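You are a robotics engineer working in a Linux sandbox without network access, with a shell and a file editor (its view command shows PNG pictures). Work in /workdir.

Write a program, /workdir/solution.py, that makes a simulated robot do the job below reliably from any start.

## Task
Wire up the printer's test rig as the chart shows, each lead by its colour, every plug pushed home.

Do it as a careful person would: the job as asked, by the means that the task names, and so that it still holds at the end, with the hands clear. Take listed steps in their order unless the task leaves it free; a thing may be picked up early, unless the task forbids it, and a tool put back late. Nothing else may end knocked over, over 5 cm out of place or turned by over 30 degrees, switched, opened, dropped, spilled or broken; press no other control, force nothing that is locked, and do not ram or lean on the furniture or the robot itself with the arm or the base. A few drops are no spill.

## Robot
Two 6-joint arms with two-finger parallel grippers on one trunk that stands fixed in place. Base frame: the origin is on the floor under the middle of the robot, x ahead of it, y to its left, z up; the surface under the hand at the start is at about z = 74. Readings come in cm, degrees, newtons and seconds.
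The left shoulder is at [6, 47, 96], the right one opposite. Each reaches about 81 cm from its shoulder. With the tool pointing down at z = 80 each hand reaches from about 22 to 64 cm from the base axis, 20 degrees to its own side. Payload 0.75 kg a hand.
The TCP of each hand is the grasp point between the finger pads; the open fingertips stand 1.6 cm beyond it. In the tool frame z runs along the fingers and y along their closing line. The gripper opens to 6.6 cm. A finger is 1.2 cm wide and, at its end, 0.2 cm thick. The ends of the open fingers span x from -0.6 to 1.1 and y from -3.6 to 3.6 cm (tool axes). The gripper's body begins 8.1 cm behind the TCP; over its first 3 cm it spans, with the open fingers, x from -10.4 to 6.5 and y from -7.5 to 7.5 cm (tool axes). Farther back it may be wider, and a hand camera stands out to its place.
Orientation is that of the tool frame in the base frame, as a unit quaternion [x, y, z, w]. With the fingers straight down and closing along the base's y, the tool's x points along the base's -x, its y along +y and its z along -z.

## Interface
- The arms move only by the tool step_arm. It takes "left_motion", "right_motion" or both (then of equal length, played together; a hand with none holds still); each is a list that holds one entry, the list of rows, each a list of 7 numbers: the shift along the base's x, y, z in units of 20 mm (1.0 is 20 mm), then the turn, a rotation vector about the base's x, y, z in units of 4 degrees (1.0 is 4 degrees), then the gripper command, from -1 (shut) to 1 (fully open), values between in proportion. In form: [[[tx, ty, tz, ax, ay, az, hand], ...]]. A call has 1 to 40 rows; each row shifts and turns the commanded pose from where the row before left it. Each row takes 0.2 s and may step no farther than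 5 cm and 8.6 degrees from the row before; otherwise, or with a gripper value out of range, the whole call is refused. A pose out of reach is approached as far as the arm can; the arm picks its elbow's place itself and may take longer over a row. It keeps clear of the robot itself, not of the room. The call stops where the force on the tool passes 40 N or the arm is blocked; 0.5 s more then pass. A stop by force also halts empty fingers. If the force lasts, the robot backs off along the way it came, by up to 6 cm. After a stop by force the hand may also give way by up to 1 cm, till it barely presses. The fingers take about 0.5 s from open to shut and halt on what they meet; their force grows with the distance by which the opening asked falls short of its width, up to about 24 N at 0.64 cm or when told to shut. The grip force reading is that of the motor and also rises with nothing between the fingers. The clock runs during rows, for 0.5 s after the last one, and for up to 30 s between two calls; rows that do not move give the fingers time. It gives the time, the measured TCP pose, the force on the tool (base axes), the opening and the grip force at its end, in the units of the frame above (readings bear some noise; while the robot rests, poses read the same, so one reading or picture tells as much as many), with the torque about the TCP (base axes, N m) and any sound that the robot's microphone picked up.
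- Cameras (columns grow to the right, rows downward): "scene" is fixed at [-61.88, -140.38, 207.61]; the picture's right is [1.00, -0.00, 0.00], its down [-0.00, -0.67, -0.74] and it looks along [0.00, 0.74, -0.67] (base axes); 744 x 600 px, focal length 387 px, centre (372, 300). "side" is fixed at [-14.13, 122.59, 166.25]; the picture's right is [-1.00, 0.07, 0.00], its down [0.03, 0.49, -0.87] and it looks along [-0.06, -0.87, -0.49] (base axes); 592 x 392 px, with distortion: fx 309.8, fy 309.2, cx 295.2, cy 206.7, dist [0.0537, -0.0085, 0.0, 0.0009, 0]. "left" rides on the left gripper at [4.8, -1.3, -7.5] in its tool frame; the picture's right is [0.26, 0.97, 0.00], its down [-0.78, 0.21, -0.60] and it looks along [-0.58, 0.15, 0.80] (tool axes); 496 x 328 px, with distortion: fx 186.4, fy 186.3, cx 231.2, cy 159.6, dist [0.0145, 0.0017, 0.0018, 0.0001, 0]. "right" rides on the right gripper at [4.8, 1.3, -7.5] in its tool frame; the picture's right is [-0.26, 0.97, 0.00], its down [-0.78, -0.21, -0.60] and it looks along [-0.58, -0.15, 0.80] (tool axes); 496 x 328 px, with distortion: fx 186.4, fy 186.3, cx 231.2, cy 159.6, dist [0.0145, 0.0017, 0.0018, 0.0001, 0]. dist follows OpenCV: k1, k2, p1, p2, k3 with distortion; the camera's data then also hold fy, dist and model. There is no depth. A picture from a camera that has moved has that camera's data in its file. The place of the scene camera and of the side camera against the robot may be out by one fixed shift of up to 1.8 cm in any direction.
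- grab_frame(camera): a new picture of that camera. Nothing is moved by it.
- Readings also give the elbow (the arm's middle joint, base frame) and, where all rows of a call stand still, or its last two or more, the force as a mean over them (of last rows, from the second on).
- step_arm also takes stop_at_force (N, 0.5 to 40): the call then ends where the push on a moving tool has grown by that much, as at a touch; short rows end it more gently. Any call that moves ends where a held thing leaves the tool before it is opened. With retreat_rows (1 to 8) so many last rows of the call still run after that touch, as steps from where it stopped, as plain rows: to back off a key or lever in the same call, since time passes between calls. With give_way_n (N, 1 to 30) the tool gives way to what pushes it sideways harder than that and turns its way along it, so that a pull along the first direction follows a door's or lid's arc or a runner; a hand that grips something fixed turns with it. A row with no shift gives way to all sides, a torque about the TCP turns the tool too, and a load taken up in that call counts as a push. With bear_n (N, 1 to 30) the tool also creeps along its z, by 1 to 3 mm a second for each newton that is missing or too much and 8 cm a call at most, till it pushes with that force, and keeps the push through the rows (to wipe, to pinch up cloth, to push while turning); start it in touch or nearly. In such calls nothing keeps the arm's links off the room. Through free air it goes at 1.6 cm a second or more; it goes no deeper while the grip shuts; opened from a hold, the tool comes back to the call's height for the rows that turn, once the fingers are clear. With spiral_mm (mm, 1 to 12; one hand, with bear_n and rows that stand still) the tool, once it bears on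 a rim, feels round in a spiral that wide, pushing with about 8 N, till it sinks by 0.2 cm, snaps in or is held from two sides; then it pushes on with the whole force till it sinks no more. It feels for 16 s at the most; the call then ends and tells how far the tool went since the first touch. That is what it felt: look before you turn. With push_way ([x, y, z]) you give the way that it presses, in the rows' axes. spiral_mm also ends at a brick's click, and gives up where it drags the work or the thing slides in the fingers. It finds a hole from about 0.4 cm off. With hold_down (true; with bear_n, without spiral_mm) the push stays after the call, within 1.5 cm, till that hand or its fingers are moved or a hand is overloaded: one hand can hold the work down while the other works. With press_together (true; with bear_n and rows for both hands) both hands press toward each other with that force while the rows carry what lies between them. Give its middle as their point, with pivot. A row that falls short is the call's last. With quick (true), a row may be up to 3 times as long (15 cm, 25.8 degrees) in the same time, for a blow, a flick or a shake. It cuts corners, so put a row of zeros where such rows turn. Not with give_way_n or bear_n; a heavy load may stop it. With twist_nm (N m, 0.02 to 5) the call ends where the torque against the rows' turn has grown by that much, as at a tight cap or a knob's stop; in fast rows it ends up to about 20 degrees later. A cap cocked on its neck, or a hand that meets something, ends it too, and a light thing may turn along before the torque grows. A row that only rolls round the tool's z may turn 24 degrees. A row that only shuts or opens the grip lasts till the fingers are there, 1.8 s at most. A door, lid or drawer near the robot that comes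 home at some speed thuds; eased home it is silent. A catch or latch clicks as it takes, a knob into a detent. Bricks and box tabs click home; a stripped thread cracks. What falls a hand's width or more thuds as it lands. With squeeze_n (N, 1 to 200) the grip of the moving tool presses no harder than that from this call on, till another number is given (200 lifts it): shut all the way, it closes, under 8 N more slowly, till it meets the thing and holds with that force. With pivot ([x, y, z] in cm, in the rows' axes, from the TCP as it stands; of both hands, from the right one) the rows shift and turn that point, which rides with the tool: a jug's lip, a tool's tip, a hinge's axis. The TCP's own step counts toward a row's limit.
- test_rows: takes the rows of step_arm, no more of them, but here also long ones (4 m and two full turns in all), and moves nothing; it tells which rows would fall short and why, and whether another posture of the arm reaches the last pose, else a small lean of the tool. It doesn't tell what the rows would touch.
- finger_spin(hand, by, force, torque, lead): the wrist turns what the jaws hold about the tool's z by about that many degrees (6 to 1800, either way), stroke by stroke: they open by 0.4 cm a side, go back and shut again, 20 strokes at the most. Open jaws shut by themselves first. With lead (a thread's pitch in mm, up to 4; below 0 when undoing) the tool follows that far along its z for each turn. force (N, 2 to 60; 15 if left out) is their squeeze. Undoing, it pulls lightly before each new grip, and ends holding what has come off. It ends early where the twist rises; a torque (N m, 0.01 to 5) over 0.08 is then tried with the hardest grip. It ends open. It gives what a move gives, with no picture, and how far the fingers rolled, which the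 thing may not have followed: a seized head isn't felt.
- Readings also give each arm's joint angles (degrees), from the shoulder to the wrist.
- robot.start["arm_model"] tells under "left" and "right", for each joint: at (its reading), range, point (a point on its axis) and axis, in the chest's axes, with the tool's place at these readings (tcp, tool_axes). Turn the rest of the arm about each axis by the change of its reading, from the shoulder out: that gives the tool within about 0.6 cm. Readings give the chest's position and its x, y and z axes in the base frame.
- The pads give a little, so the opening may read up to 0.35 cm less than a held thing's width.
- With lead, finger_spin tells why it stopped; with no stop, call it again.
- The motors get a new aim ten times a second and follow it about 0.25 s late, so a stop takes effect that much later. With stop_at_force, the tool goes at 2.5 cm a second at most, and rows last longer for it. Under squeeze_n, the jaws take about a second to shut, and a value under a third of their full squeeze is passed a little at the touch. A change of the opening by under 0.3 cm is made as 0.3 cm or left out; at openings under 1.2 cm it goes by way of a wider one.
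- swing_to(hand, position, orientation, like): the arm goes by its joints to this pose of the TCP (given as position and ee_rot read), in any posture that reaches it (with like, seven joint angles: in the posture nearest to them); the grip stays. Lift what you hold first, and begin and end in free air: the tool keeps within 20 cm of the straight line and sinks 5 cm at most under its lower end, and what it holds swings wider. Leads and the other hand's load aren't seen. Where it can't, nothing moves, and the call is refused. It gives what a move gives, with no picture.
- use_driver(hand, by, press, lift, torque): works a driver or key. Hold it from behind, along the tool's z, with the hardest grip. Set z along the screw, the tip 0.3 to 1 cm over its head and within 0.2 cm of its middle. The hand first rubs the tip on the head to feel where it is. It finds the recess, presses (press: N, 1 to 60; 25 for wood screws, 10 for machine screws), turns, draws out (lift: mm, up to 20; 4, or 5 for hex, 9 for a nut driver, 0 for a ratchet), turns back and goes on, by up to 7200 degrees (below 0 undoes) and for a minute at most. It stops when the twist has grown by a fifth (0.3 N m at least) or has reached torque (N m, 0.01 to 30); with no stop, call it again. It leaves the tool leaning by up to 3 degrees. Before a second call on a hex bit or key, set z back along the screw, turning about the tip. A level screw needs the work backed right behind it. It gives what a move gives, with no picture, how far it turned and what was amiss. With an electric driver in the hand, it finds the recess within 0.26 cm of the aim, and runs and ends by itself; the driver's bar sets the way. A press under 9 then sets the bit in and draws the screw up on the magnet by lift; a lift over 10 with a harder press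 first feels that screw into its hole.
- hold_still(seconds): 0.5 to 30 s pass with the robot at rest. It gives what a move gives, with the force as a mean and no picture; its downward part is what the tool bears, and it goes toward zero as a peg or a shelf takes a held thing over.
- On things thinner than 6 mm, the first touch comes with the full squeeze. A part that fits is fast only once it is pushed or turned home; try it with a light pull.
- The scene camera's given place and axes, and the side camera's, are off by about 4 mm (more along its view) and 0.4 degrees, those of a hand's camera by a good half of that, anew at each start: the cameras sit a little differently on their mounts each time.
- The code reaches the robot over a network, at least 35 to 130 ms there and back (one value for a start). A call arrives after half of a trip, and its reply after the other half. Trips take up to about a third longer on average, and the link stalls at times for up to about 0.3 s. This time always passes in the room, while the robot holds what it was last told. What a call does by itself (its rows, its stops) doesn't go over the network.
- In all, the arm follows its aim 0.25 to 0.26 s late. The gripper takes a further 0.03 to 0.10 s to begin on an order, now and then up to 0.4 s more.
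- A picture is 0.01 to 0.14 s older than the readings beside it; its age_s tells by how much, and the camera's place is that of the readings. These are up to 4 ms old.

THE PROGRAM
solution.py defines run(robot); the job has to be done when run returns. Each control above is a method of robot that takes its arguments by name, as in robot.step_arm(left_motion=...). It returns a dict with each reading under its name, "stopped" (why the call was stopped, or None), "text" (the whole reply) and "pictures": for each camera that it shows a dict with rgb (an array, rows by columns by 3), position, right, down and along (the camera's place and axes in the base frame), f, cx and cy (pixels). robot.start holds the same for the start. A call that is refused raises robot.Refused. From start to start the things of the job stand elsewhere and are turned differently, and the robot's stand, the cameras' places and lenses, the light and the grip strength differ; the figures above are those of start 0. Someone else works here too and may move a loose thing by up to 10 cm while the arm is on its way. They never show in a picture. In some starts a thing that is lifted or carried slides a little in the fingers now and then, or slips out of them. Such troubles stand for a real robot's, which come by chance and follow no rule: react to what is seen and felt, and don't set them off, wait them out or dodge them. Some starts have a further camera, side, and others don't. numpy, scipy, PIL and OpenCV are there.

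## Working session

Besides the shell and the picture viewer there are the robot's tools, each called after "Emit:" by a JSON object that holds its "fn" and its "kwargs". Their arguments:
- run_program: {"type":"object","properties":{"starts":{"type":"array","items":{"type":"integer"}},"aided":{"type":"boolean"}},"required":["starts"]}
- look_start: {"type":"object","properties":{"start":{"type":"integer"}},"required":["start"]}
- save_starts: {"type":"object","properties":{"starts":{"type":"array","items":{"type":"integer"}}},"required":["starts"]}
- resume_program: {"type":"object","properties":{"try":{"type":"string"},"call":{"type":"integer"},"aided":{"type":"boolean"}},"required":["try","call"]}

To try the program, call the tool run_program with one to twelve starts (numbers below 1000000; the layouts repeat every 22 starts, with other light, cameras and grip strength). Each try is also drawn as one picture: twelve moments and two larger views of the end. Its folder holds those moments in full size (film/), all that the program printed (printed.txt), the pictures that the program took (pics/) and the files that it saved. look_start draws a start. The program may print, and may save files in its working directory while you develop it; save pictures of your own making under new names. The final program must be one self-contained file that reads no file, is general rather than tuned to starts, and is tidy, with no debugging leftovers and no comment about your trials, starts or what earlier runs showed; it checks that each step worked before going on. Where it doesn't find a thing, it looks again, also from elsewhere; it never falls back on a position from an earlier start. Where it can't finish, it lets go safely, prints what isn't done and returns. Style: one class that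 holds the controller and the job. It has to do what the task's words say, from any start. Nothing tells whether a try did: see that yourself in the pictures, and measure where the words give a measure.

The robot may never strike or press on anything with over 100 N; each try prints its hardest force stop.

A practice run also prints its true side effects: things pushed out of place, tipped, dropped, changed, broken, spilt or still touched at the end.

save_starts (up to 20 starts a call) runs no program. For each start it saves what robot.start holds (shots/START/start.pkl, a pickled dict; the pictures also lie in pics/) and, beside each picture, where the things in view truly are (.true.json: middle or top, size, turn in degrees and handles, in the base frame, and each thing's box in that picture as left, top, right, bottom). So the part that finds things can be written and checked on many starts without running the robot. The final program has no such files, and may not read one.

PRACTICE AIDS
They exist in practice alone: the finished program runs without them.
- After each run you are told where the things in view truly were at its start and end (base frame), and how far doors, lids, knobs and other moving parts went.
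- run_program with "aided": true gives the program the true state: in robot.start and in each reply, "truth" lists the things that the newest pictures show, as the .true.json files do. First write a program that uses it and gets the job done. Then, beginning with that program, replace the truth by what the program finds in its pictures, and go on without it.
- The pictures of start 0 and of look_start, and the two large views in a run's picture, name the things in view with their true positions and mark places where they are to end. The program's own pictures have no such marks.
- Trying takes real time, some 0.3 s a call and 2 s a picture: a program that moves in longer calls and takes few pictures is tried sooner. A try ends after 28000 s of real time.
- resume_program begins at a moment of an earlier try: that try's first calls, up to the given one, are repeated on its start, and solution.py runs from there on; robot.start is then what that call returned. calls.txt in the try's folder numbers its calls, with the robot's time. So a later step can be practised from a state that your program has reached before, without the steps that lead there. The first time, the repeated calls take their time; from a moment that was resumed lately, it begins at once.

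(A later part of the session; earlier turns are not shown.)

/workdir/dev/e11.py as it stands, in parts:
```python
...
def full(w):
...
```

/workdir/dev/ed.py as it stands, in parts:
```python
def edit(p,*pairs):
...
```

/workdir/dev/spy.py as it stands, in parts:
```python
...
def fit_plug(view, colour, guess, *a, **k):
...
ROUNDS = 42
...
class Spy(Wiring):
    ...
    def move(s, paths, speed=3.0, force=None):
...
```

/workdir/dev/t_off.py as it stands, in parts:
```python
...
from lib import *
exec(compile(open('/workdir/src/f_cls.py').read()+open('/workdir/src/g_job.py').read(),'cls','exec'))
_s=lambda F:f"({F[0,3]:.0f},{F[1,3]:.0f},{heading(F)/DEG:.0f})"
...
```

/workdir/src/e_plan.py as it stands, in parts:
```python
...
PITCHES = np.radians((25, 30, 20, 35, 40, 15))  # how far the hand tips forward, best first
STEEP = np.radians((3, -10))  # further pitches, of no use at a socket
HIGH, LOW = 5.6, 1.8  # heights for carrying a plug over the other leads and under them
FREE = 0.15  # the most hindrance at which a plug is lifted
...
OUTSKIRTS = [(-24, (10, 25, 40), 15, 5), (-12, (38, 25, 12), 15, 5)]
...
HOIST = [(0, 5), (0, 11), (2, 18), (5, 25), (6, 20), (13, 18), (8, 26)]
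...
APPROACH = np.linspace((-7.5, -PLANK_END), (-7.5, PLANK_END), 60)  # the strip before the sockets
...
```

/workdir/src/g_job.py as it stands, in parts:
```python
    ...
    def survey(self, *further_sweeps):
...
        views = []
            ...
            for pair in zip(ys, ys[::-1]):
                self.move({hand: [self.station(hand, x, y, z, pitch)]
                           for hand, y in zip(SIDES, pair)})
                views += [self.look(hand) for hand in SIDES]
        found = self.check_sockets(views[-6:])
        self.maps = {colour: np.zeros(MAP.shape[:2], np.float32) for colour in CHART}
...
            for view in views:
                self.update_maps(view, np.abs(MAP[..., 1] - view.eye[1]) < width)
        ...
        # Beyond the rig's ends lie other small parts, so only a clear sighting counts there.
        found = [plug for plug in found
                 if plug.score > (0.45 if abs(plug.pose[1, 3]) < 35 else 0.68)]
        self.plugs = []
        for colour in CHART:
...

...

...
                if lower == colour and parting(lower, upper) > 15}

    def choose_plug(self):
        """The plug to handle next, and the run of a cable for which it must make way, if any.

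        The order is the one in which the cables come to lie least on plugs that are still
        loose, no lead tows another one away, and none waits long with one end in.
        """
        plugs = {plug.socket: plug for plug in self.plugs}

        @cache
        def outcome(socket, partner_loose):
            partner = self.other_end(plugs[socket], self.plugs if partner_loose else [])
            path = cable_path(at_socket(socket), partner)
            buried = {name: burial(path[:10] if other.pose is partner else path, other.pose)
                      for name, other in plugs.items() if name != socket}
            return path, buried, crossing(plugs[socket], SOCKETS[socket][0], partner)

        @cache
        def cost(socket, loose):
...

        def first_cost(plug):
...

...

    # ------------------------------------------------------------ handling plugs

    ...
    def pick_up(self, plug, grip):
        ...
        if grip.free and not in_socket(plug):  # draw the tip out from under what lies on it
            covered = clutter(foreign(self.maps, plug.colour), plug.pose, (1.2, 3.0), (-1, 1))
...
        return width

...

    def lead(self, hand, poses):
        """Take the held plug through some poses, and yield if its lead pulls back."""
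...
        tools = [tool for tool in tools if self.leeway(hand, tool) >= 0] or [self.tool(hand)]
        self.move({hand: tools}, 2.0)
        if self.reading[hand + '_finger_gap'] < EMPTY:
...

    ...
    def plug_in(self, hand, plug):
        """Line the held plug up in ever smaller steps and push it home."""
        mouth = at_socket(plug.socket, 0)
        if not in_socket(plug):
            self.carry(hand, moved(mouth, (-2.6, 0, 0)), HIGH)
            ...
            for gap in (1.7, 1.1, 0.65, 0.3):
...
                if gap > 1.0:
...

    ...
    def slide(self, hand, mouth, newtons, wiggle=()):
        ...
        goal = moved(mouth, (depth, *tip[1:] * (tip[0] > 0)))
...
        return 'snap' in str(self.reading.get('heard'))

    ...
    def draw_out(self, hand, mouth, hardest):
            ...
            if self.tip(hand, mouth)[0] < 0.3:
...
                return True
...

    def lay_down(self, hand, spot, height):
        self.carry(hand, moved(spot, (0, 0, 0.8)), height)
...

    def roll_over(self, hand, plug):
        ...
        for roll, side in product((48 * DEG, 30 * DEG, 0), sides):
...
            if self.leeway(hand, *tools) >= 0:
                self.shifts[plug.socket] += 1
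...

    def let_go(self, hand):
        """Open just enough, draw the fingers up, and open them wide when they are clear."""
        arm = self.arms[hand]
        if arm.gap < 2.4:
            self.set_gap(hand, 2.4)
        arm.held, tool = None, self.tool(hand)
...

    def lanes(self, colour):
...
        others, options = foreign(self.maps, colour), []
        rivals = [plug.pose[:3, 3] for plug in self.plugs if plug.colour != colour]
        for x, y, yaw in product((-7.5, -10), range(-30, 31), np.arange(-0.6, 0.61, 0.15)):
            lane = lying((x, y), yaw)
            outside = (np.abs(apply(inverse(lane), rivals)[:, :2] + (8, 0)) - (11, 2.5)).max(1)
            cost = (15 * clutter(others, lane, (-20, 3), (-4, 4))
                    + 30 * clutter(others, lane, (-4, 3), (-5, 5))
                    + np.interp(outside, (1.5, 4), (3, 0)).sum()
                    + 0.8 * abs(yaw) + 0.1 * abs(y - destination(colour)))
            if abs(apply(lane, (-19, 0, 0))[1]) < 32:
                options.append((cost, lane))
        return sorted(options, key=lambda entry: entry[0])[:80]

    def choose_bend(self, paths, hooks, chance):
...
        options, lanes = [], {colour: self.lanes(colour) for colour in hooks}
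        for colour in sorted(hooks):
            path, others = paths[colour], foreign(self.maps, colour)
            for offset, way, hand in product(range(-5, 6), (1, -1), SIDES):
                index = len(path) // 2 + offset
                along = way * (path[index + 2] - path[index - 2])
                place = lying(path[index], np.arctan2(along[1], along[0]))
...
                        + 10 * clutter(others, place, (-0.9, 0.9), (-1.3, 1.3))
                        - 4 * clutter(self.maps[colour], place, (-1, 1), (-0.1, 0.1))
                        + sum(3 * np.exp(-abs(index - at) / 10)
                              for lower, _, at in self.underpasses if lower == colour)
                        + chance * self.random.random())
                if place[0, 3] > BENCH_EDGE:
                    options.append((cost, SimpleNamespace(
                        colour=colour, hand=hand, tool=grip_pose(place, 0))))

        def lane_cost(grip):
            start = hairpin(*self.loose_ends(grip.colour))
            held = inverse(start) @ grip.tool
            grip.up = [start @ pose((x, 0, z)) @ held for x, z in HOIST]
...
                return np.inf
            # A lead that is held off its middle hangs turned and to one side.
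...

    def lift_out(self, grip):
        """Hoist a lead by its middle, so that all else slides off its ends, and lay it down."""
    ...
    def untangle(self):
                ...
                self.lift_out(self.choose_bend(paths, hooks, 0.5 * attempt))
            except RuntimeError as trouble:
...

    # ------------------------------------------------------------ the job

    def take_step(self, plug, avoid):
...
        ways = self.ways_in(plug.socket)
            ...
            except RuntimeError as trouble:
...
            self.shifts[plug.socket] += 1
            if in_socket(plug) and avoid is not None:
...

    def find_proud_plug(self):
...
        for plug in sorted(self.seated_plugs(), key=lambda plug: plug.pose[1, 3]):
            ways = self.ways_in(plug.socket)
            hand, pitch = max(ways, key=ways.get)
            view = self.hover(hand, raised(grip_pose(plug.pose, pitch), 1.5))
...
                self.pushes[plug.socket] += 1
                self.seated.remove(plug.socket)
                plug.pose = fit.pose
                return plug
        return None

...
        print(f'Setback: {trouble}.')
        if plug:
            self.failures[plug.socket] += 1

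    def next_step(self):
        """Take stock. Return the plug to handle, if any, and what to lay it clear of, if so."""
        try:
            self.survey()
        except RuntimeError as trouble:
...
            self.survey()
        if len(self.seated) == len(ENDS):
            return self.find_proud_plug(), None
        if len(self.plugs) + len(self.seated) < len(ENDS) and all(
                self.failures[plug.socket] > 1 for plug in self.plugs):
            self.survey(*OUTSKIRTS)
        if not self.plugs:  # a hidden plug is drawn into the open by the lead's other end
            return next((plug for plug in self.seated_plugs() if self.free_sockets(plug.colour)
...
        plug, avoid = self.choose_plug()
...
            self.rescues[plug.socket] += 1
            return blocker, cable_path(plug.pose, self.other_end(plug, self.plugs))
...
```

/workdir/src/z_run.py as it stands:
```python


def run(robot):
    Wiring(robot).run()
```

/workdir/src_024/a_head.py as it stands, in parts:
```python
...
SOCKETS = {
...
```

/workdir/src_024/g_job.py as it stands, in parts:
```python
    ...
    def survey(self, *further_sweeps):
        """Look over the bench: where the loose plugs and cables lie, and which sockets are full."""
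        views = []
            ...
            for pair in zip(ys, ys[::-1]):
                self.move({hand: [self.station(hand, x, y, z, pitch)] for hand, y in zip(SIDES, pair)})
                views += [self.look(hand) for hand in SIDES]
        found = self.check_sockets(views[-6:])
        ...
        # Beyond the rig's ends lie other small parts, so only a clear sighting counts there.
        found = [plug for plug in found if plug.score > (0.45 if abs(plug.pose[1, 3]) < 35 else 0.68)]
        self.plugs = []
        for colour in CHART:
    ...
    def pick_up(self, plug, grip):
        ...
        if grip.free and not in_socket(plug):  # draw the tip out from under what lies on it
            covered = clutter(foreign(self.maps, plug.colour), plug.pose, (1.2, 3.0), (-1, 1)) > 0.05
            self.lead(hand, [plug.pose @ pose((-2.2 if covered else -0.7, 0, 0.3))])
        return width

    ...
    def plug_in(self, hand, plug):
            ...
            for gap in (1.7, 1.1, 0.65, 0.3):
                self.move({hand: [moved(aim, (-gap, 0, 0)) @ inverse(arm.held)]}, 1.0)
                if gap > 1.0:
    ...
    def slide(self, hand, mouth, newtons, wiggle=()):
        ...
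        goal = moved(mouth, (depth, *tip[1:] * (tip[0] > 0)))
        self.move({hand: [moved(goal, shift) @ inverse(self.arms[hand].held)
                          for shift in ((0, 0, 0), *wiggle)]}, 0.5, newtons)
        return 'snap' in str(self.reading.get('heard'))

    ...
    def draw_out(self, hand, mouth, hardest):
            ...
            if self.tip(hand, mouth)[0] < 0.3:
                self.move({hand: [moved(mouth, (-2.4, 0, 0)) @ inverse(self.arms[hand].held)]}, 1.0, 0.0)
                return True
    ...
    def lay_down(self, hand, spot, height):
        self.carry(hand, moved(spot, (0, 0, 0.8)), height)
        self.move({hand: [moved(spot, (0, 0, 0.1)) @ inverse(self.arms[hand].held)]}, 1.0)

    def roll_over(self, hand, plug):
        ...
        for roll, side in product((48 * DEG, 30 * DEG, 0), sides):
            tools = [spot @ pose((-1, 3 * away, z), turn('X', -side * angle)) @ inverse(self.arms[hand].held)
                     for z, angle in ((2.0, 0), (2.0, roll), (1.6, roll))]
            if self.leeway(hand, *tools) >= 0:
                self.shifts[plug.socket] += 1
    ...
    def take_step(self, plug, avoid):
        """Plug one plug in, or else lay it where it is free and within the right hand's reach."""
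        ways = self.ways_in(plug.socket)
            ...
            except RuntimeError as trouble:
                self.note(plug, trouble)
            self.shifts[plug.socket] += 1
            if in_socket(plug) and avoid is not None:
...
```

```bash
cd /workdir/dev; python3 - <<'E'
from ed import edit
edit('src/g_job.py',
('"""Look over the bench: where the loose plugs and cables lie, and which sockets are full."""','"""Look where the loose plugs and the cables lie, and which sockets are full."""'),
("""                self.move({hand: [self.station(hand, x, y, z, pitch)] for hand, y in zip(SIDES, pair)})
""","""                self.move({hand: [self.station(hand, x, y, z, pitch)]
                           for hand, y in zip(SIDES, pair)})
"""),
("        for width in (np.inf, 20, 13, 6.5):\n","        for width in (np.inf, 20, 13, 6.5):  # the nearest view has the last word\n"),
("""        found = [plug for plug in found if plug.score > (0.45 if abs(plug.pose[1, 3]) < 35 else 0.68)]
""","""        found = [plug for plug in found
                 if plug.score > (0.45 if abs(plug.pose[1, 3]) < 35 else 0.68)]
"""),
(("    def choose_plug(self):","    # ------------------------------------------------------------ handling plugs"),'''    def riders(self, colour):
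        """The leads that lie on top of one and are to end far from it."""
        return {upper for lower, upper, _ in self.underpasses
                if lower == colour and parting(lower, upper) > 15}

    def choose_plug(self):
        """The plug to handle next, and the run of a cable for which it must make way, if any.

        The order is the one in which the cables come to lie least on plugs that are still
        loose, no lead tows another one away, and none waits long with one end in.
        """
        plugs = {plug.socket: plug for plug in self.plugs}

        @cache
        def outcome(socket, partner_loose):
            partner = self.other_end(plugs[socket], self.plugs if partner_loose else [])
            path = cable_path(at_socket(socket), partner)
            buried = {name: burial(path[:10] if other.pose is partner else path, other.pose)
                      for name, other in plugs.items() if name != socket}
            return path, buried, crossing(plugs[socket], SOCKETS[socket][0], partner)

        @cache
        def cost(socket, loose):
            colour, rest = plugs[socket].colour, loose - {socket}
            _, buried, twist = outcome(socket, loose >= set(CHART[colour]))
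            covered = sum(min(buried[name], 1.2) for name in rest)
            waiting = sum(len(rest & set(CHART[other])) == 1 for other in CHART if other != colour)
            towed = sum(bool(rest & set(CHART[upper])) for upper in self.riders(colour))
            later = min((cost(name, rest) for name in rest), default=0)
            return twist + covered + 0.7 * waiting + 3 * towed + 0.9 * later

        def first_cost(plug):
            unseen_ends = set(self.free_sockets(plug.colour)) - set(plugs)
            doubt = 3 * len(unseen_ends) + 4 * max(0.7 - plug.score, 0)
            trouble = (min(3 * self.hindrance(plug.colour, plug.pose), 1.0)
                       + 0.7 * self.failures[plug.socket])
            urgency = (9 * in_socket(plug) + 0.6 * (plug.colour == self.last_colour)
                       + np.interp(plug.pose[0, 3], (-7, -3), (0, 0.5))
                       - 0.1 * list(CHART).index(plug.colour))
            return cost(plug.socket, frozenset(plugs)) + doubt + trouble - urgency

        plug = min(self.plugs, key=first_cost)
        self.last_colour = plug.colour
        path, buried, _ = outcome(plug.socket, True)
        for name in sorted(buried, key=buried.get, reverse=True):
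            pinned = any(map(self.free_sockets, self.riders(plugs[name].colour)))
            if buried[name] > 1.0 and self.tries(name) < 3 and not pinned:
                return plugs[name], path
        return plug, None

    def choose_blocker(self, plug):
        """The seated plug whose cable is most in the way of a loose plug, if one is."""
        def obstruction(other):
            path = cable_path(other.pose, self.other_end(other, self.plugs))
            return burial(path[:15], plug.pose)

        return max((other for other in self.seated_plugs() if obstruction(other) > 0.3),
                   key=obstruction, default=None)

    def ways_in(self, socket):
        """The hands and pitches with which a socket can be served, and their leeway."""
        poses = at_socket(socket), moved(at_socket(socket, -3), (0, 0, HIGH - SOCKET_HEIGHT))
        ways = {(hand, pitch): self.leeway(hand, *(grip_pose(plug, pitch) for plug in poses))
                for hand, pitch in product(SIDES, PITCHES)}
        enough = min(3.0, max(ways.values()) - 0.5)
        return {way: spare for way, spare in ways.items() if spare > max(enough, 0)}

    def obstacles(self, plug):
        """Points that fingers on a plug must not touch, should not touch, and may brush."""
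        seated = [at_socket(socket) for socket in self.seated - {plug.socket}]
        loose = [other.pose for other in self.plugs if other is not plug]
        hard = np.vstack([RIG_EDGES[:, :3]] + [apply(other, SEATED_CLOUD) for other in seated])
        soft = np.vstack([hard] + [apply(other, CABLE_CLOUD) for other in seated]
                         + [apply(other, PLUG_CLOUD) for other in loose])
        loops = np.any([self.maps[colour] > 0.5 for colour in self.finished_leads()], 0)
        return hard, soft, np.dstack([MAP[..., :2], HANGING])[loops & (MAP[..., 0] < -3)][::5]

    def choose_grip(self, plug, ways, hands=SIDES):
        """The best way to take hold of a plug; after failures, other ways get their turn.

        A free grip has the plug's body with nothing on it, so that it can be lifted. A direct
        one serves the socket as well. With any other grip the plug can only be dragged.
        """
        hard, soft, loops = self.obstacles(plug)
        options, others = [], foreign(self.maps, plug.colour)
        places = {0: plug.pose} if in_socket(plug) else handles(plug.pose, self.maps[plug.colour])
        for length, place in places.items():
            hindrance = 0 if in_socket(plug) else self.hindrance(plug.colour, place, length)
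            free = length == 0 and hindrance < FREE * (1 + self.shifts[plug.socket] // 3)
            gap = 2.0 if length else 2.4 if clutter(others, place, (-1.5, 1.5), (-2.2, 2.2)) else 2.8
            for hand, (rank, pitch), skew in product(hands, enumerate((*PITCHES, *STEEP)), SKEWS):
                tool, direct = grip_pose(place, pitch, skew), free and (hand, pitch) in ways
                cost = (0.05 * rank + 4 * abs(skew) + 0.15 * length + 5 * hindrance
                        + 5 * max(0.1 - clearance(tool, gap, soft), 0)
                        + 2 * max(-clearance(tool, gap, loops), 0)
                        - 2 * direct - 0.02 * ways.get((hand, pitch), 0)
                        + min(self.failures[plug.socket], 3) * self.random.random())
                if clearance(tool, gap, hard) > 0.2:
                    options.append((cost, SimpleNamespace(
                        hand=hand, pitch=pitch, skew=skew, length=length, gap=gap, tool=tool,
                        free=free, direct=direct)))

        def strain(grip):
            spare = self.leeway(grip.hand, grip.tool, raised(grip.tool, 7.5))
            return np.inf if spare < 0 else 0.03 * (10 - spare)

        return cheapest(options, strain, f'the {plug.colour} plug cannot be got at')

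    def choose_spot(self, plug, grip, ways, avoid):
        """A clear place to lay the held plug, if possible one from which it can be plugged in."""
        partner, others = self.other_end(plug, self.plugs), foreign(self.maps, plug.colour)
        rivals = [other.pose for other in self.plugs if other.colour != plug.colour]
        to_tool, options = inverse(self.arms[grip.hand].held), []
        least = np.interp(self.shifts[plug.socket], (2, 6), (2.8, 6.0))
        # The lead's leg swings about the bend in its middle.
        bend = apply(plug.pose if plug.pose[0, 0] > -0.3 else partner, (-17, 0, 0))
        for x, y in product(np.arange(-17, -5, 1.5), plug.pose[1, 3] + np.arange(-21, 22, 1.5)):
            leg = np.array([x, y]) - bend[:2]
            spot = lying((x, y), np.clip(0.75 * np.arctan2(leg[1], leg[0]), -0.8, 0.8))
            if apart(spot, plug.pose) < least or apart(spot, partner) < 3.5 or abs(y) > 34.5:
                continue
            path = cable_path(spot, partner)
            way = max(apart(spot, plug.pose), apart(spot @ to_tool, grip.tool))
            crowding = (25 * clutter(others, spot, (-2.5, 2.5), (-2.2, 2.2))
                        + 3 * clutter(self.maps[plug.colour], spot, (-2.5, 2.5), (-2, 2))
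                        + sum(burial(path, rival) / 2 + 3 * (apart(spot, rival) < 4)
                              for rival in rivals))
            tension = (0.25 * max(17 - np.hypot(*leg), 0) + crossing(plug, y, partner) / 2
                       + 0.3 * max(apart(spot, partner) - 28, 0))
            tried = sum(np.exp(-(apart(spot, old) / 3) ** 2) for old in self.spots[plug.socket])
            cost = crowding + tension + 3 * tried + (0.06 if grip.free else 0.6) * way
            if not grip.free:
                cost += 40 * swept(others, grip.tool, spot @ to_tool)
            if avoid is not None:
                cost += 4 * burial(avoid, spot) + 1.5 * len(meetings(avoid[:, :2], path[:15, :2]))
            options.append((cost, spot))

        def strain(spot):
            """A penalty if the plug may spring back out of the reach of a direct grip."""
            if self.leeway(grip.hand, spot @ to_tool) < 0:
                return np.inf
            side = np.sign(spot[1, 3] - plug.pose[1, 3])
            for penalty, spring in ((8, 0.0), (3, 0.5), (1, 1.0)) if grip.free else ():
                rest = moved(spot, spring * np.array([1.0, -3 * side, 0, 0, 0, 0.5 * side]))
                if all(self.leeway(hand, grip_pose(rest, pitch)) < 0.5 for hand, pitch in ways):
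                    return penalty
            return 0

        return cheapest(options, strain, f'there is no place to lay the {plug.colour} plug')

'''),
("""            covered = clutter(foreign(self.maps, plug.colour), plug.pose, (1.2, 3.0), (-1, 1)) > 0.05
            self.lead(hand, [plug.pose @ pose((-2.2 if covered else -0.7, 0, 0.3))])
""","""            covered = clutter(foreign(self.maps, plug.colour), plug.pose, (1.2, 3.0), (-1, 1))
            self.lead(hand, [plug.pose @ pose((-2.2 if covered > 0.05 else -0.7, 0, 0.3))])
"""),
('''    def lead(self, hand, poses):
        """Take the held plug through some poses, and yield if its lead pulls back."""
        tools = [frame @ inverse(self.arms[hand].held) for frame in poses]
        tools = [tool for tool in tools if self.leeway(hand, tool) >= 0] or [self.tool(hand)]
''','''    def holding(self, hand, *plugs):
        """The tool poses that put the held plug at these poses."""
        return [plug @ inverse(self.arms[hand].held) for plug in plugs]

    def lead(self, hand, poses):
        """Take the held plug through some poses, and yield if its lead pulls back."""
        tools = self.holding(hand, *poses)
        tools = [tool for tool in tools if self.leeway(hand, tool) >= 0] or [self.tool(hand)]
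'''),
("""        arm = self.arms[hand]
        mouth = at_socket(plug.socket, 0)
""","""        mouth = at_socket(plug.socket, 0)
"""),
("self.move({hand: [moved(aim, (-gap, 0, 0)) @ inverse(arm.held)]}, 1.0)","self.move({hand: self.holding(hand, moved(aim, (-gap, 0, 0)))}, 1.0)"),
("""        self.move({hand: [moved(goal, shift) @ inverse(self.arms[hand].held)
                          for shift in ((0, 0, 0), *wiggle)]}, 0.5, newtons)
""","""        tools = self.holding(hand, goal, *(moved(goal, shift) for shift in wiggle))
        self.move({hand: tools}, 0.5, newtons)
"""),
("self.move({hand: [moved(mouth, (-2.4, 0, 0)) @ inverse(self.arms[hand].held)]}, 1.0, 0.0)","self.move({hand: self.holding(hand, moved(mouth, (-2.4, 0, 0)))}, 1.0, 0.0)"),
("self.move({hand: [moved(spot, (0, 0, 0.1)) @ inverse(self.arms[hand].held)]}, 1.0)","self.move({hand: self.holding(hand, moved(spot, (0, 0, 0.35)))}, 1.0)"),
("""            tools = [spot @ pose((-1, 3 * away, z), turn('X', -side * angle)) @ inverse(self.arms[hand].held)
                     for z, angle in ((2.0, 0), (2.0, roll), (1.6, roll))]
""","""            tools = self.holding(hand, *(spot @ pose((-1, 3 * away, z), turn('X', -side * angle))
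                                         for z, angle in ((2.0, 0), (2.0, roll), (1.6, roll))))
"""),
(("    def lanes(self, colour):","    def lift_out"),'''    def lanes(self, colour):
        """The best strips of bench for a whole lead, clear and near its sockets, with costs."""
        others, options = foreign(self.maps, colour), []
        rivals = [plug.pose[:3, 3] for plug in self.plugs if plug.colour != colour]
        for x, y, yaw in product((-7.5, -10), range(-30, 31), np.arange(-0.6, 0.61, 0.15)):
            lane = lying((x, y), yaw)
            outside = (np.abs(apply(inverse(lane), rivals)[:, :2] + (8, 0)) - (11, 2.5)).max(1)
            cost = (15 * clutter(others, lane, (-20, 3), (-4, 4))
                    + 30 * clutter(others, lane, (-4, 3), (-5, 5))
                    + np.interp(outside, (1.5, 4), (3, 0)).sum()
                    + 0.8 * abs(yaw) + 0.1 * abs(y - destination(colour)))
            if abs(apply(lane, (-19, 0, 0))[1]) < 32:
                options.append((cost, lane))
        return sorted(options, key=lambda entry: entry[0])[:80]

    def choose_bend(self, paths, hooks, chance):
        """The lead to lift out, a grip near its middle and far from what lies on it, and a lane."""
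        options, lanes = [], {colour: self.lanes(colour) for colour in hooks}
        for colour in sorted(hooks):
            path, others = paths[colour], foreign(self.maps, colour)
            for offset, way, hand in product(range(-5, 6), (1, -1), SIDES):
                index = len(path) // 2 + offset
                along = way * (path[index + 2] - path[index - 2])
                place = lying(path[index], np.arctan2(along[1], along[0]))
                cost = (0.1 * abs(offset) + 0.05 * abs(heading(place)) - 2 * hooks[colour]
                        + 10 * clutter(others, place, (-0.9, 0.9), (-1.3, 1.3))
                        - 4 * clutter(self.maps[colour], place, (-1, 1), (-0.1, 0.1))
                        + sum(3 * np.exp(-abs(index - at) / 10)
                              for lower, _, at in self.underpasses if lower == colour)
                        + chance * self.random.random())
                if place[0, 3] > BENCH_EDGE:
                    options.append((cost, SimpleNamespace(
                        colour=colour, hand=hand, tool=grip_pose(place, 0))))

        def lane_cost(grip):
            start = hairpin(*self.loose_ends(grip.colour))
            held = inverse(start) @ grip.tool
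            grip.up = [start @ pose((x, 0, z)) @ held for x, z in HOIST]
            if self.leeway(grip.hand, grip.tool, *grip.up) < 1:
                return np.inf
            # A lead that is held off its middle hangs turned and to one side.
            askew = np.arctan(held[0, 0] / held[1, 0])
            squared = np.array([0, -8 * np.sin(askew), 0, 0, 0, askew])
            down = [moved(held, squared * min(z / 19, 1) + (x, 0, z, 0, 0, 0)) for x, z in LOWER]
            for cost, lane in lanes[grip.colour]:
                grip.down = [lane @ tool for tool in down]
                if self.leeway(grip.hand, *grip.down) > 1:
                    return 0.3 * cost
            return np.inf

        return cheapest(options, lane_cost, 'the hooked leads cannot be got at')

'''),
('"""Plug one plug in, or else lay it where it is free and within the right hand\'s reach."""','"""Plug one plug in, or else lay it where it is free and can be gripped for that."""'),
("                self.note(plug, trouble)\n            self.shifts","                self.note(trouble, plug)\n            self.shifts"),
("""            except RuntimeError as trouble:
                print(f'Setback: {trouble}.')

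    # ------------------------------------------------------------ the job""","""            except RuntimeError as trouble:
                self.note(trouble)

    # ------------------------------------------------------------ the job"""),
(("    def find_proud_plug(self):",None),'''    def find_proud_plug(self):
        """Look closely at each plug in its socket, and return the first that is not home."""
        for plug in sorted(self.seated_plugs(), key=lambda plug: plug.pose[1, 3]):
            ways = self.ways_in(plug.socket)
            hand, pitch = max(ways, key=ways.get)
            view = self.hover(hand, raised(grip_pose(plug.pose, pitch), 1.5))
            fit = fit_plug(view, plug.colour, plug.pose, SEATED)
            tolerance = 0.12 + 0.05 * min(self.pushes[plug.socket], 2)
            if fit.share < 0.4 or HOME - fit.pose[0, 3] > tolerance:
                self.pushes[plug.socket] += 1
                self.seated.remove(plug.socket)
                plug.pose = fit.pose
                return plug
        return None

    def note(self, trouble, plug=None):
        print(f'Setback: {trouble}.')
        if plug:
            self.failures[plug.socket] += 1

    def next_step(self):
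        """Take stock. Return the plug to handle, if any, and what to lay it clear of, if so."""
        try:
            self.survey()
        except RuntimeError as trouble:
            self.note(trouble)
            self.stand_clear()
            self.survey()
        if len(self.seated) == len(ENDS):
            return self.find_proud_plug(), None
        if len(self.plugs) + len(self.seated) < len(ENDS) and all(
                self.failures[plug.socket] > 1 for plug in self.plugs):
            self.survey(*OUTSKIRTS)
        if not self.plugs:  # a hidden plug is drawn into the open by the lead's other end
            return next((plug for plug in self.seated_plugs() if self.free_sockets(plug.colour)
                         and self.tries(plug.socket) < 7), None), APPROACH
        plug, avoid = self.choose_plug()
        stuck = self.tries(plug.socket) > 6 + 4 * self.rescues[plug.socket]
        if stuck and (blocker := self.choose_blocker(plug)):
            self.rescues[plug.socket] += 1
            return blocker, cable_path(plug.pose, self.other_end(plug, self.plugs))
        return plug, avoid

    def wire_up(self):
        """Handle one plug after another until all are seen to be home."""
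        for _ in range(ROUNDS):
            plug, avoid = self.next_step()
            if plug is None:
                return
            try:
                self.take_step(plug, avoid)
            except RuntimeError as trouble:
                self.note(trouble, plug)
        self.survey()

    def stand_clear(self):
        self.move({hand: [self.station(hand, -17, 25, 18, 5)] for hand in SIDES})

    def run(self):
        try:
            self.calibrate_cameras()
            self.find_rig()
            self.untangle()
            self.wire_up()
            self.stand_clear()
        except (RuntimeError, self.robot.Refused) as trouble:
            print(f'Stopped: {trouble}.')
        for colour in CHART:
            for socket in self.free_sockets(colour):
                print(f'Not done: the {colour} lead is not plugged into {socket}.')
        if len(self.seated) == len(ENDS):
            print('All leads are plugged in.')
'''))
open('/workdir/src/z_run.py','w').write("\n\ndef run(robot):\n    Wiring(robot).run()\n")
E
awk 'length>100{print FILENAME":"FNR": "$0}' ../src/g*.py; grep -n -A14 "def let_go" ../src/g_job.py
```

```text
../src/g_job.py:187:             gap = 2.0 if length else 2.4 if clutter(others, place, (-1.5, 1.5), (-2.2, 2.2)) else 2.8
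412:    def let_go(self, hand):
413-        """Open just enough, draw the fingers up, and open them wide when they are clear."""
414-        arm = self.arms[hand]
415-        if arm.gap < 2.4:
416-            self.set_gap(hand, 2.4)
417-        arm.held, tool = None, self.tool(hand)
418-        tool = raised(tool, np.clip(6.5 - tool[2, 3], 0, 5))
419-        self.move({hand: [tool]}, 1.5, 0.0)
420-        arm.gap = OPEN
421-        self.move({hand: [moved(tool, (-1, 0, max(12 - tool[2, 3], 0)))]}, 1.5, 0.0)
422-
423-    # ------------------------------------------------------------ untangling
424-
425-    def lanes(self, colour):
426-        """The best strips of bench for a whole lead, clear and near its sockets, with costs."""
```

```bash
cd /workdir; ls; wc -l src/*.py; cat src/a_head.py src/e_plan.py
```

```text
__pycache__
dev
pics
runs
shots
solution.py
src
src_015
src_016
src_019
src_024
src_old
start0
v
   60 src/a_head.py
  178 src/b_geo.py
   93 src/c_rig.py
  143 src/d_plug.py
  142 src/e_plan.py
   57 src/e_trace.py
  235 src/f_cls.py
  616 src/g_job.py
    4 src/z_run.py
 1528 total
"""Wire up the printer's test rig: every lead into the two sockets that the chart gives it.

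Lengths are in cm and angles in radians unless a name says degrees. Poses are 4 x 4 matrices.
The rig frame has its origin on the bench under the middle of the controller's front, with x
into the rig, y to the left and z up. A plug's frame sits in the middle of its body, with x
toward its metal tip. A twist is a shift and a rotation vector, both in the parent's axes.
"""
from collections import Counter
from functools import cache, partial
from itertools import permutations, product
from types import SimpleNamespace

import cv2
import numpy as np
from scipy.spatial.transform import Rotation

DEG = np.pi / 180
SIDES = {'left': 1, 'right': -1}

# The rig: place along its front and shape of each socket, and the boxes on its plank.
SOCKETS = {
    '24 V SUPPLY': (28.0, 'round'), 'X MOTOR': (18.0, 'flat'), 'POWER': (8.5, 'round'),
    'X': (5.1, 'flat'), 'Y': (1.7, 'flat'), 'E': (-1.7, 'flat'), 'HEAT': (-5.1, 'tall'),
    'FAN PORT': (-8.5, 'tall'), 'E MOTOR': (-16.0, 'flat'), 'HEATER': (-23.0, 'tall'),
    'FAN': (-30.0, 'tall')}
CHART = {
    'green': ('E', 'E MOTOR'), 'red': ('HEAT', 'HEATER'), 'yellow': ('FAN PORT', 'FAN'),
    'black': ('24 V SUPPLY', 'POWER'), 'blue': ('X MOTOR', 'X')}
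ENDS = [(colour, socket) for colour, sockets in CHART.items() for socket in sockets]
HOLES = {'round': (0.66, 0.66), 'flat': (1.38, 0.62), 'tall': (1.35, 0.97)}
BOXES = [(0.0, 21.87, 5.74, 6.0), (28.0, 8.92, 5.74, 6.0)] + [
    (y, 4.9, 5.14, 2.2) for y in (18.0, -16.0, -23.0, -30.0)]  # middle, width, top, depth
PLANK_TOP, PLANK_END, SOCKET_HEIGHT = 1.3, 33.5, 3.4
BENCH_EDGE = -30.5
HOME = -1.25  # x of a plug that is pushed home
SEARCH_ORIGIN = np.array([50.0, 0.0, 74.0])  # middle of the area searched for the rig

# The arms: the joints that exist, their stiffness (N m / rad), their dead band from friction,
# how far they sag for each cm of lever, and how far their readings may be out.
JOINTS = [0, 1, 3, 4, 5, 6]
STIFFNESS = np.array([58.0, 300.0, 260.0, 52.0, 118.0, 20.0])
DEAD_BAND = np.array([0.2, 0.72, 0.5, 0.15, 0.15, 0.2]) * DEG
SAG = np.array([0.0, 2.45, 0.9, 1.1, 2.7, 0.0]) * DEG / 100
JOINT_ERROR = np.array([0.6, 0.4, 0.4, 1.8, 1.3, 2.4]) * DEG
SHOULDER_ERROR = np.r_[0.5, 0.3, 0.2, np.full(3, 0.25 * DEG)]
TOOL_ERROR = np.r_[0.1, 0.1, 0.2, np.full(3, 0.25 * DEG)]
TRUNK = 23.2  # how near the gripper's body may come to the chest while it is low over the bench
WIND_UP = 6.4 * DEG  # a shoulder that is told to go much farther than this counts as blocked
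DRIFT = np.r_[np.full(3, 0.06), np.full(3, 0.2 * DEG)]

OPEN, EMPTY = 6.6, 0.07  # the gripper's full opening, and the most that it reads when empty

# One finger as convex parts in the tool frame, with y counted outward from its pad.
FINGER = [
    [(0.78, 0.0, 1.64), (-0.2, 0.0, 1.64), (0.78, 0.21, 1.64), (-0.2, 0.21, 1.64),
     (1.83, 0.6, -3.6), (1.83, 2.48, -3.6), (-2.77, 0.72, -5.3), (-2.7, 2.6, -5.3)],
    [(x, y, z) for x, z in ((1.8, -3.8), (2.35, -4.3), (2.55, -4.9), (2.35, -5.6), (1.6, -5.9))
     for y in (0.65, 2.85)],
    [(x, y, z) for x, z in ((1.6, -5.7), (1.6, -7.6), (-2.6, -5.7), (-2.0, -8.0))
     for y in (0.78, 2.7)]]


# ---------------------------------------------------------------- poses and rules of the job

PITCHES = np.radians((25, 30, 20, 35, 40, 15))  # how far the hand tips forward, best first
STEEP = np.radians((3, -10))  # further pitches, of no use at a socket
HIGH, LOW = 5.6, 1.8  # heights for carrying a plug over the other leads and under them
FREE = 0.15  # the most hindrance at which a plug is lifted
ROUNDS = 80
# Sweeps of the cameras over the bench: x, the places in y, height and pitch in degrees.
FRONT, BENDS = (-17, (6, 18.5, 31), 15, 5), (-19, (31, 18.5, 6), 11.5, -28)
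OUTSKIRTS = [(-24, (10, 25, 40), 15, 5), (-12, (38, 25, 12), 15, 5)]
# A lead's bend on its way up and down again: how far toward the plugs, and how high.
HOIST = [(0, 5), (0, 11), (2, 18), (5, 25), (6, 20), (13, 18), (8, 26)]
LOWER = [(10, 26), (14, 23), (18, 19), (13, 16), (8, 13), (3, 8), (0, 0.4)]
APPROACH = np.linspace((-7.5, -PLANK_END), (-7.5, PLANK_END), 60)  # the strip before the sockets
AIMS = [(0, -0.03), (0, -0.08), (0, -0.22), (0, 0.15), (0.2, -0.05), (-0.2, -0.05)]
WIGGLE = [(0, 0, -0.12), (0, 0.15, 0), (0, 0, 0.08), (0, -0.15, 0), (0, 0, -0.05)]
PLUG_CLOUD = np.array(list(product(np.linspace(-1.2, 2.2, 7), np.linspace(-0.75, 0.75, 4), [0.55])))
SEATED_CLOUD = np.r_[PLUG_CLOUD, BODY, SLEEVE]
CABLE_CLOUD = np.array([(-2.2 - x, x * y, -0.15 * x) for x in (1, 2) for y in (-0.4, 0, 0.4)])


def heading(frame):
    return np.arctan2(frame[1, 0], frame[0, 0])


def apart(first, second):
    return np.linalg.norm((first - second)[:3, 3])


def lying(position, yaw=0.0):
    return pose((*position[:2], 0.6), turn('Z', yaw))


def upright(plug):
    """The pose without its roll."""
    return pose(plug[:3, 3], turn('ZY', heading(plug), -np.arcsin(plug[2, 0])))


def gripped(plug):
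    """A plug's pose in the tool frame once the closing fingers have squared and centred it."""
    return pose(plug[:3, 3] * (1, 0, 1), turn('Y', np.arctan2(-plug[2, 0], plug[0, 0])))


def at_socket(socket, depth=None):
    """A plug's pose with its tip that deep in a socket; pushed home if no depth is given."""
    y, shape = SOCKETS[socket]
    return pose((HOME if depth is None else depth - TIPS[shape][:, 0].max(), y, SOCKET_HEIGHT))


def grip_pose(place, pitch, skew=0.0):
    """The tool with its fingertips low beside a plug or cable, but clear of the bench."""
    tool = hand_pose((0, 0, 0), pitch, skew)
    tips = apply(tool, FINGER[0][:2])
    tool = upright(place) @ moved(tool, (-0.1, 0, -0.48) - np.r_[tips.mean(0)[:2], tips[:, 2].min()])
    return moved(tool, (0, 0, max(0.05 - apply(tool, FINGER[0][:2])[:, 2].min(), 0)))


def raised(tool, distance):
    """The tool drawn back along the fingers' leading edge, where they sweep nothing."""
    return tool @ pose(distance * np.array([-0.34, 0, -0.94]))


def clearance(tool, gap, points):
    """How far points stay outside the wedge of the two fingers."""
    x, y, z = apply(inverse(tool), points).T
    up = 1.64 - z
    return np.max([-up, -0.2 - 0.37 * up - x, x - 0.78 - 0.25 * up,
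                   np.abs(y) - gap / 2 - 0.21 - 0.435 * up], 0).min(initial=np.inf)


def cable_path(first, second):
    """Roughly where a lead's cable runs between its plugs."""
    share = np.linspace(0, 1, 30)[:, None]
    blend = np.hstack([count * share ** k * (1 - share) ** (3 - k)
                       for k, count in enumerate((1, 3, 3, 1))])
    for handle in range(26, 0, -2):
        path = blend @ np.r_[apply(first, [(0, 0, 0), (-handle, 0, 0)]),
                             apply(second, [(-handle, 0, 0), (0, 0, 0)])]
        if np.linalg.norm(np.diff(path, axis=0), axis=1).sum() < LEAD_LENGTH:
            break
    return path


def burial(path, plug):
    """How much a cable along a path would be in the way of gripping a plug."""
    distance = np.linalg.norm(path[:, :2] - plug[:2, 3], axis=1).min()
    width = np.interp(plug[0, 3], (-12, -5, -3), (2.3, 2.8, 4.0))
    return np.exp(-(distance / width) ** 4) * np.interp(plug[0, 3], (-14, -6), (1.0, 2.5))


def crossing(plug, y, partner):
    """How nearly a plug that is taken to y would pass its partner and twist the lead."""
    side = 1 if plug.socket == CHART[plug.colour][0] else -1
    return np.interp((y - partner[1, 3]) * side, (0, 2.5, 5), (8, 3, 0))


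def on_map(shows, points):
    return sample(shows, (points[..., :2] - MAP[0, 0, :2])[..., ::-1] / CELL, 0)


def clutter(shows, plug, along, across):
    """The share of a patch of bench, given in a plug's frame, that a map shows as taken."""
    patch = np.dstack(np.meshgrid(np.linspace(*along, 14), np.linspace(*across, 14), 0))
    return (on_map(shows, apply(plug, patch)) > 0).mean()


def swept(shows, start, end):
    """The share of taken bench on the straight way of the fingertips between two tool poses."""
    start, end = apply(start, (0.3, 0, 1)), apply(end, (0.3, 0, 1))
    way = (end - start)[:2]
    return clutter(shows, lying(start, np.arctan2(way[1], way[0])), (0, np.hypot(*way) + 1), (-1, 1))


def handles(plug, shows):
    """Where a plug can be gripped, by the length from its middle: body, sleeve and cable."""
    places = {0: plug, 2: plug @ pose((-2.0, 0, 0))}
    place = moved(lying(apply(plug, (-2.4, 0, 0)), heading(plug)), (0, 0, -0.1))
    for length in range(3, 12):
        rays = {bend: place @ pose((0, 0, 0), turn('Z', bend)) for bend in np.arange(-0.5, 0.51, 0.1)}
        scores = {bend: clutter(shows, ray, (-2.2, -0.5), (-0.15, 0.15)) - 0.4 * abs(bend)
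                  for bend, ray in rays.items()}
        if max(scores.values()) < 0.15:
            break
        place = places[length] = rays[max(scores, key=scores.get)] @ pose((-1.0, 0, 0))
    return places


def in_socket(plug):
    return apart(plug.pose, at_socket(plug.socket)) < 1.5


def cheapest(options, extra, complaint):
    """The best of some (cost, option) pairs; the slow extra cost is asked only where it counts."""
    best, choice = np.inf, None
    for cost, option in sorted(options, key=lambda entry: entry[0]):
        if cost < best and (total := cost + extra(option)) < best:
            best, choice = total, option
    if choice is None:
        raise RuntimeError(complaint)
    return choice
```

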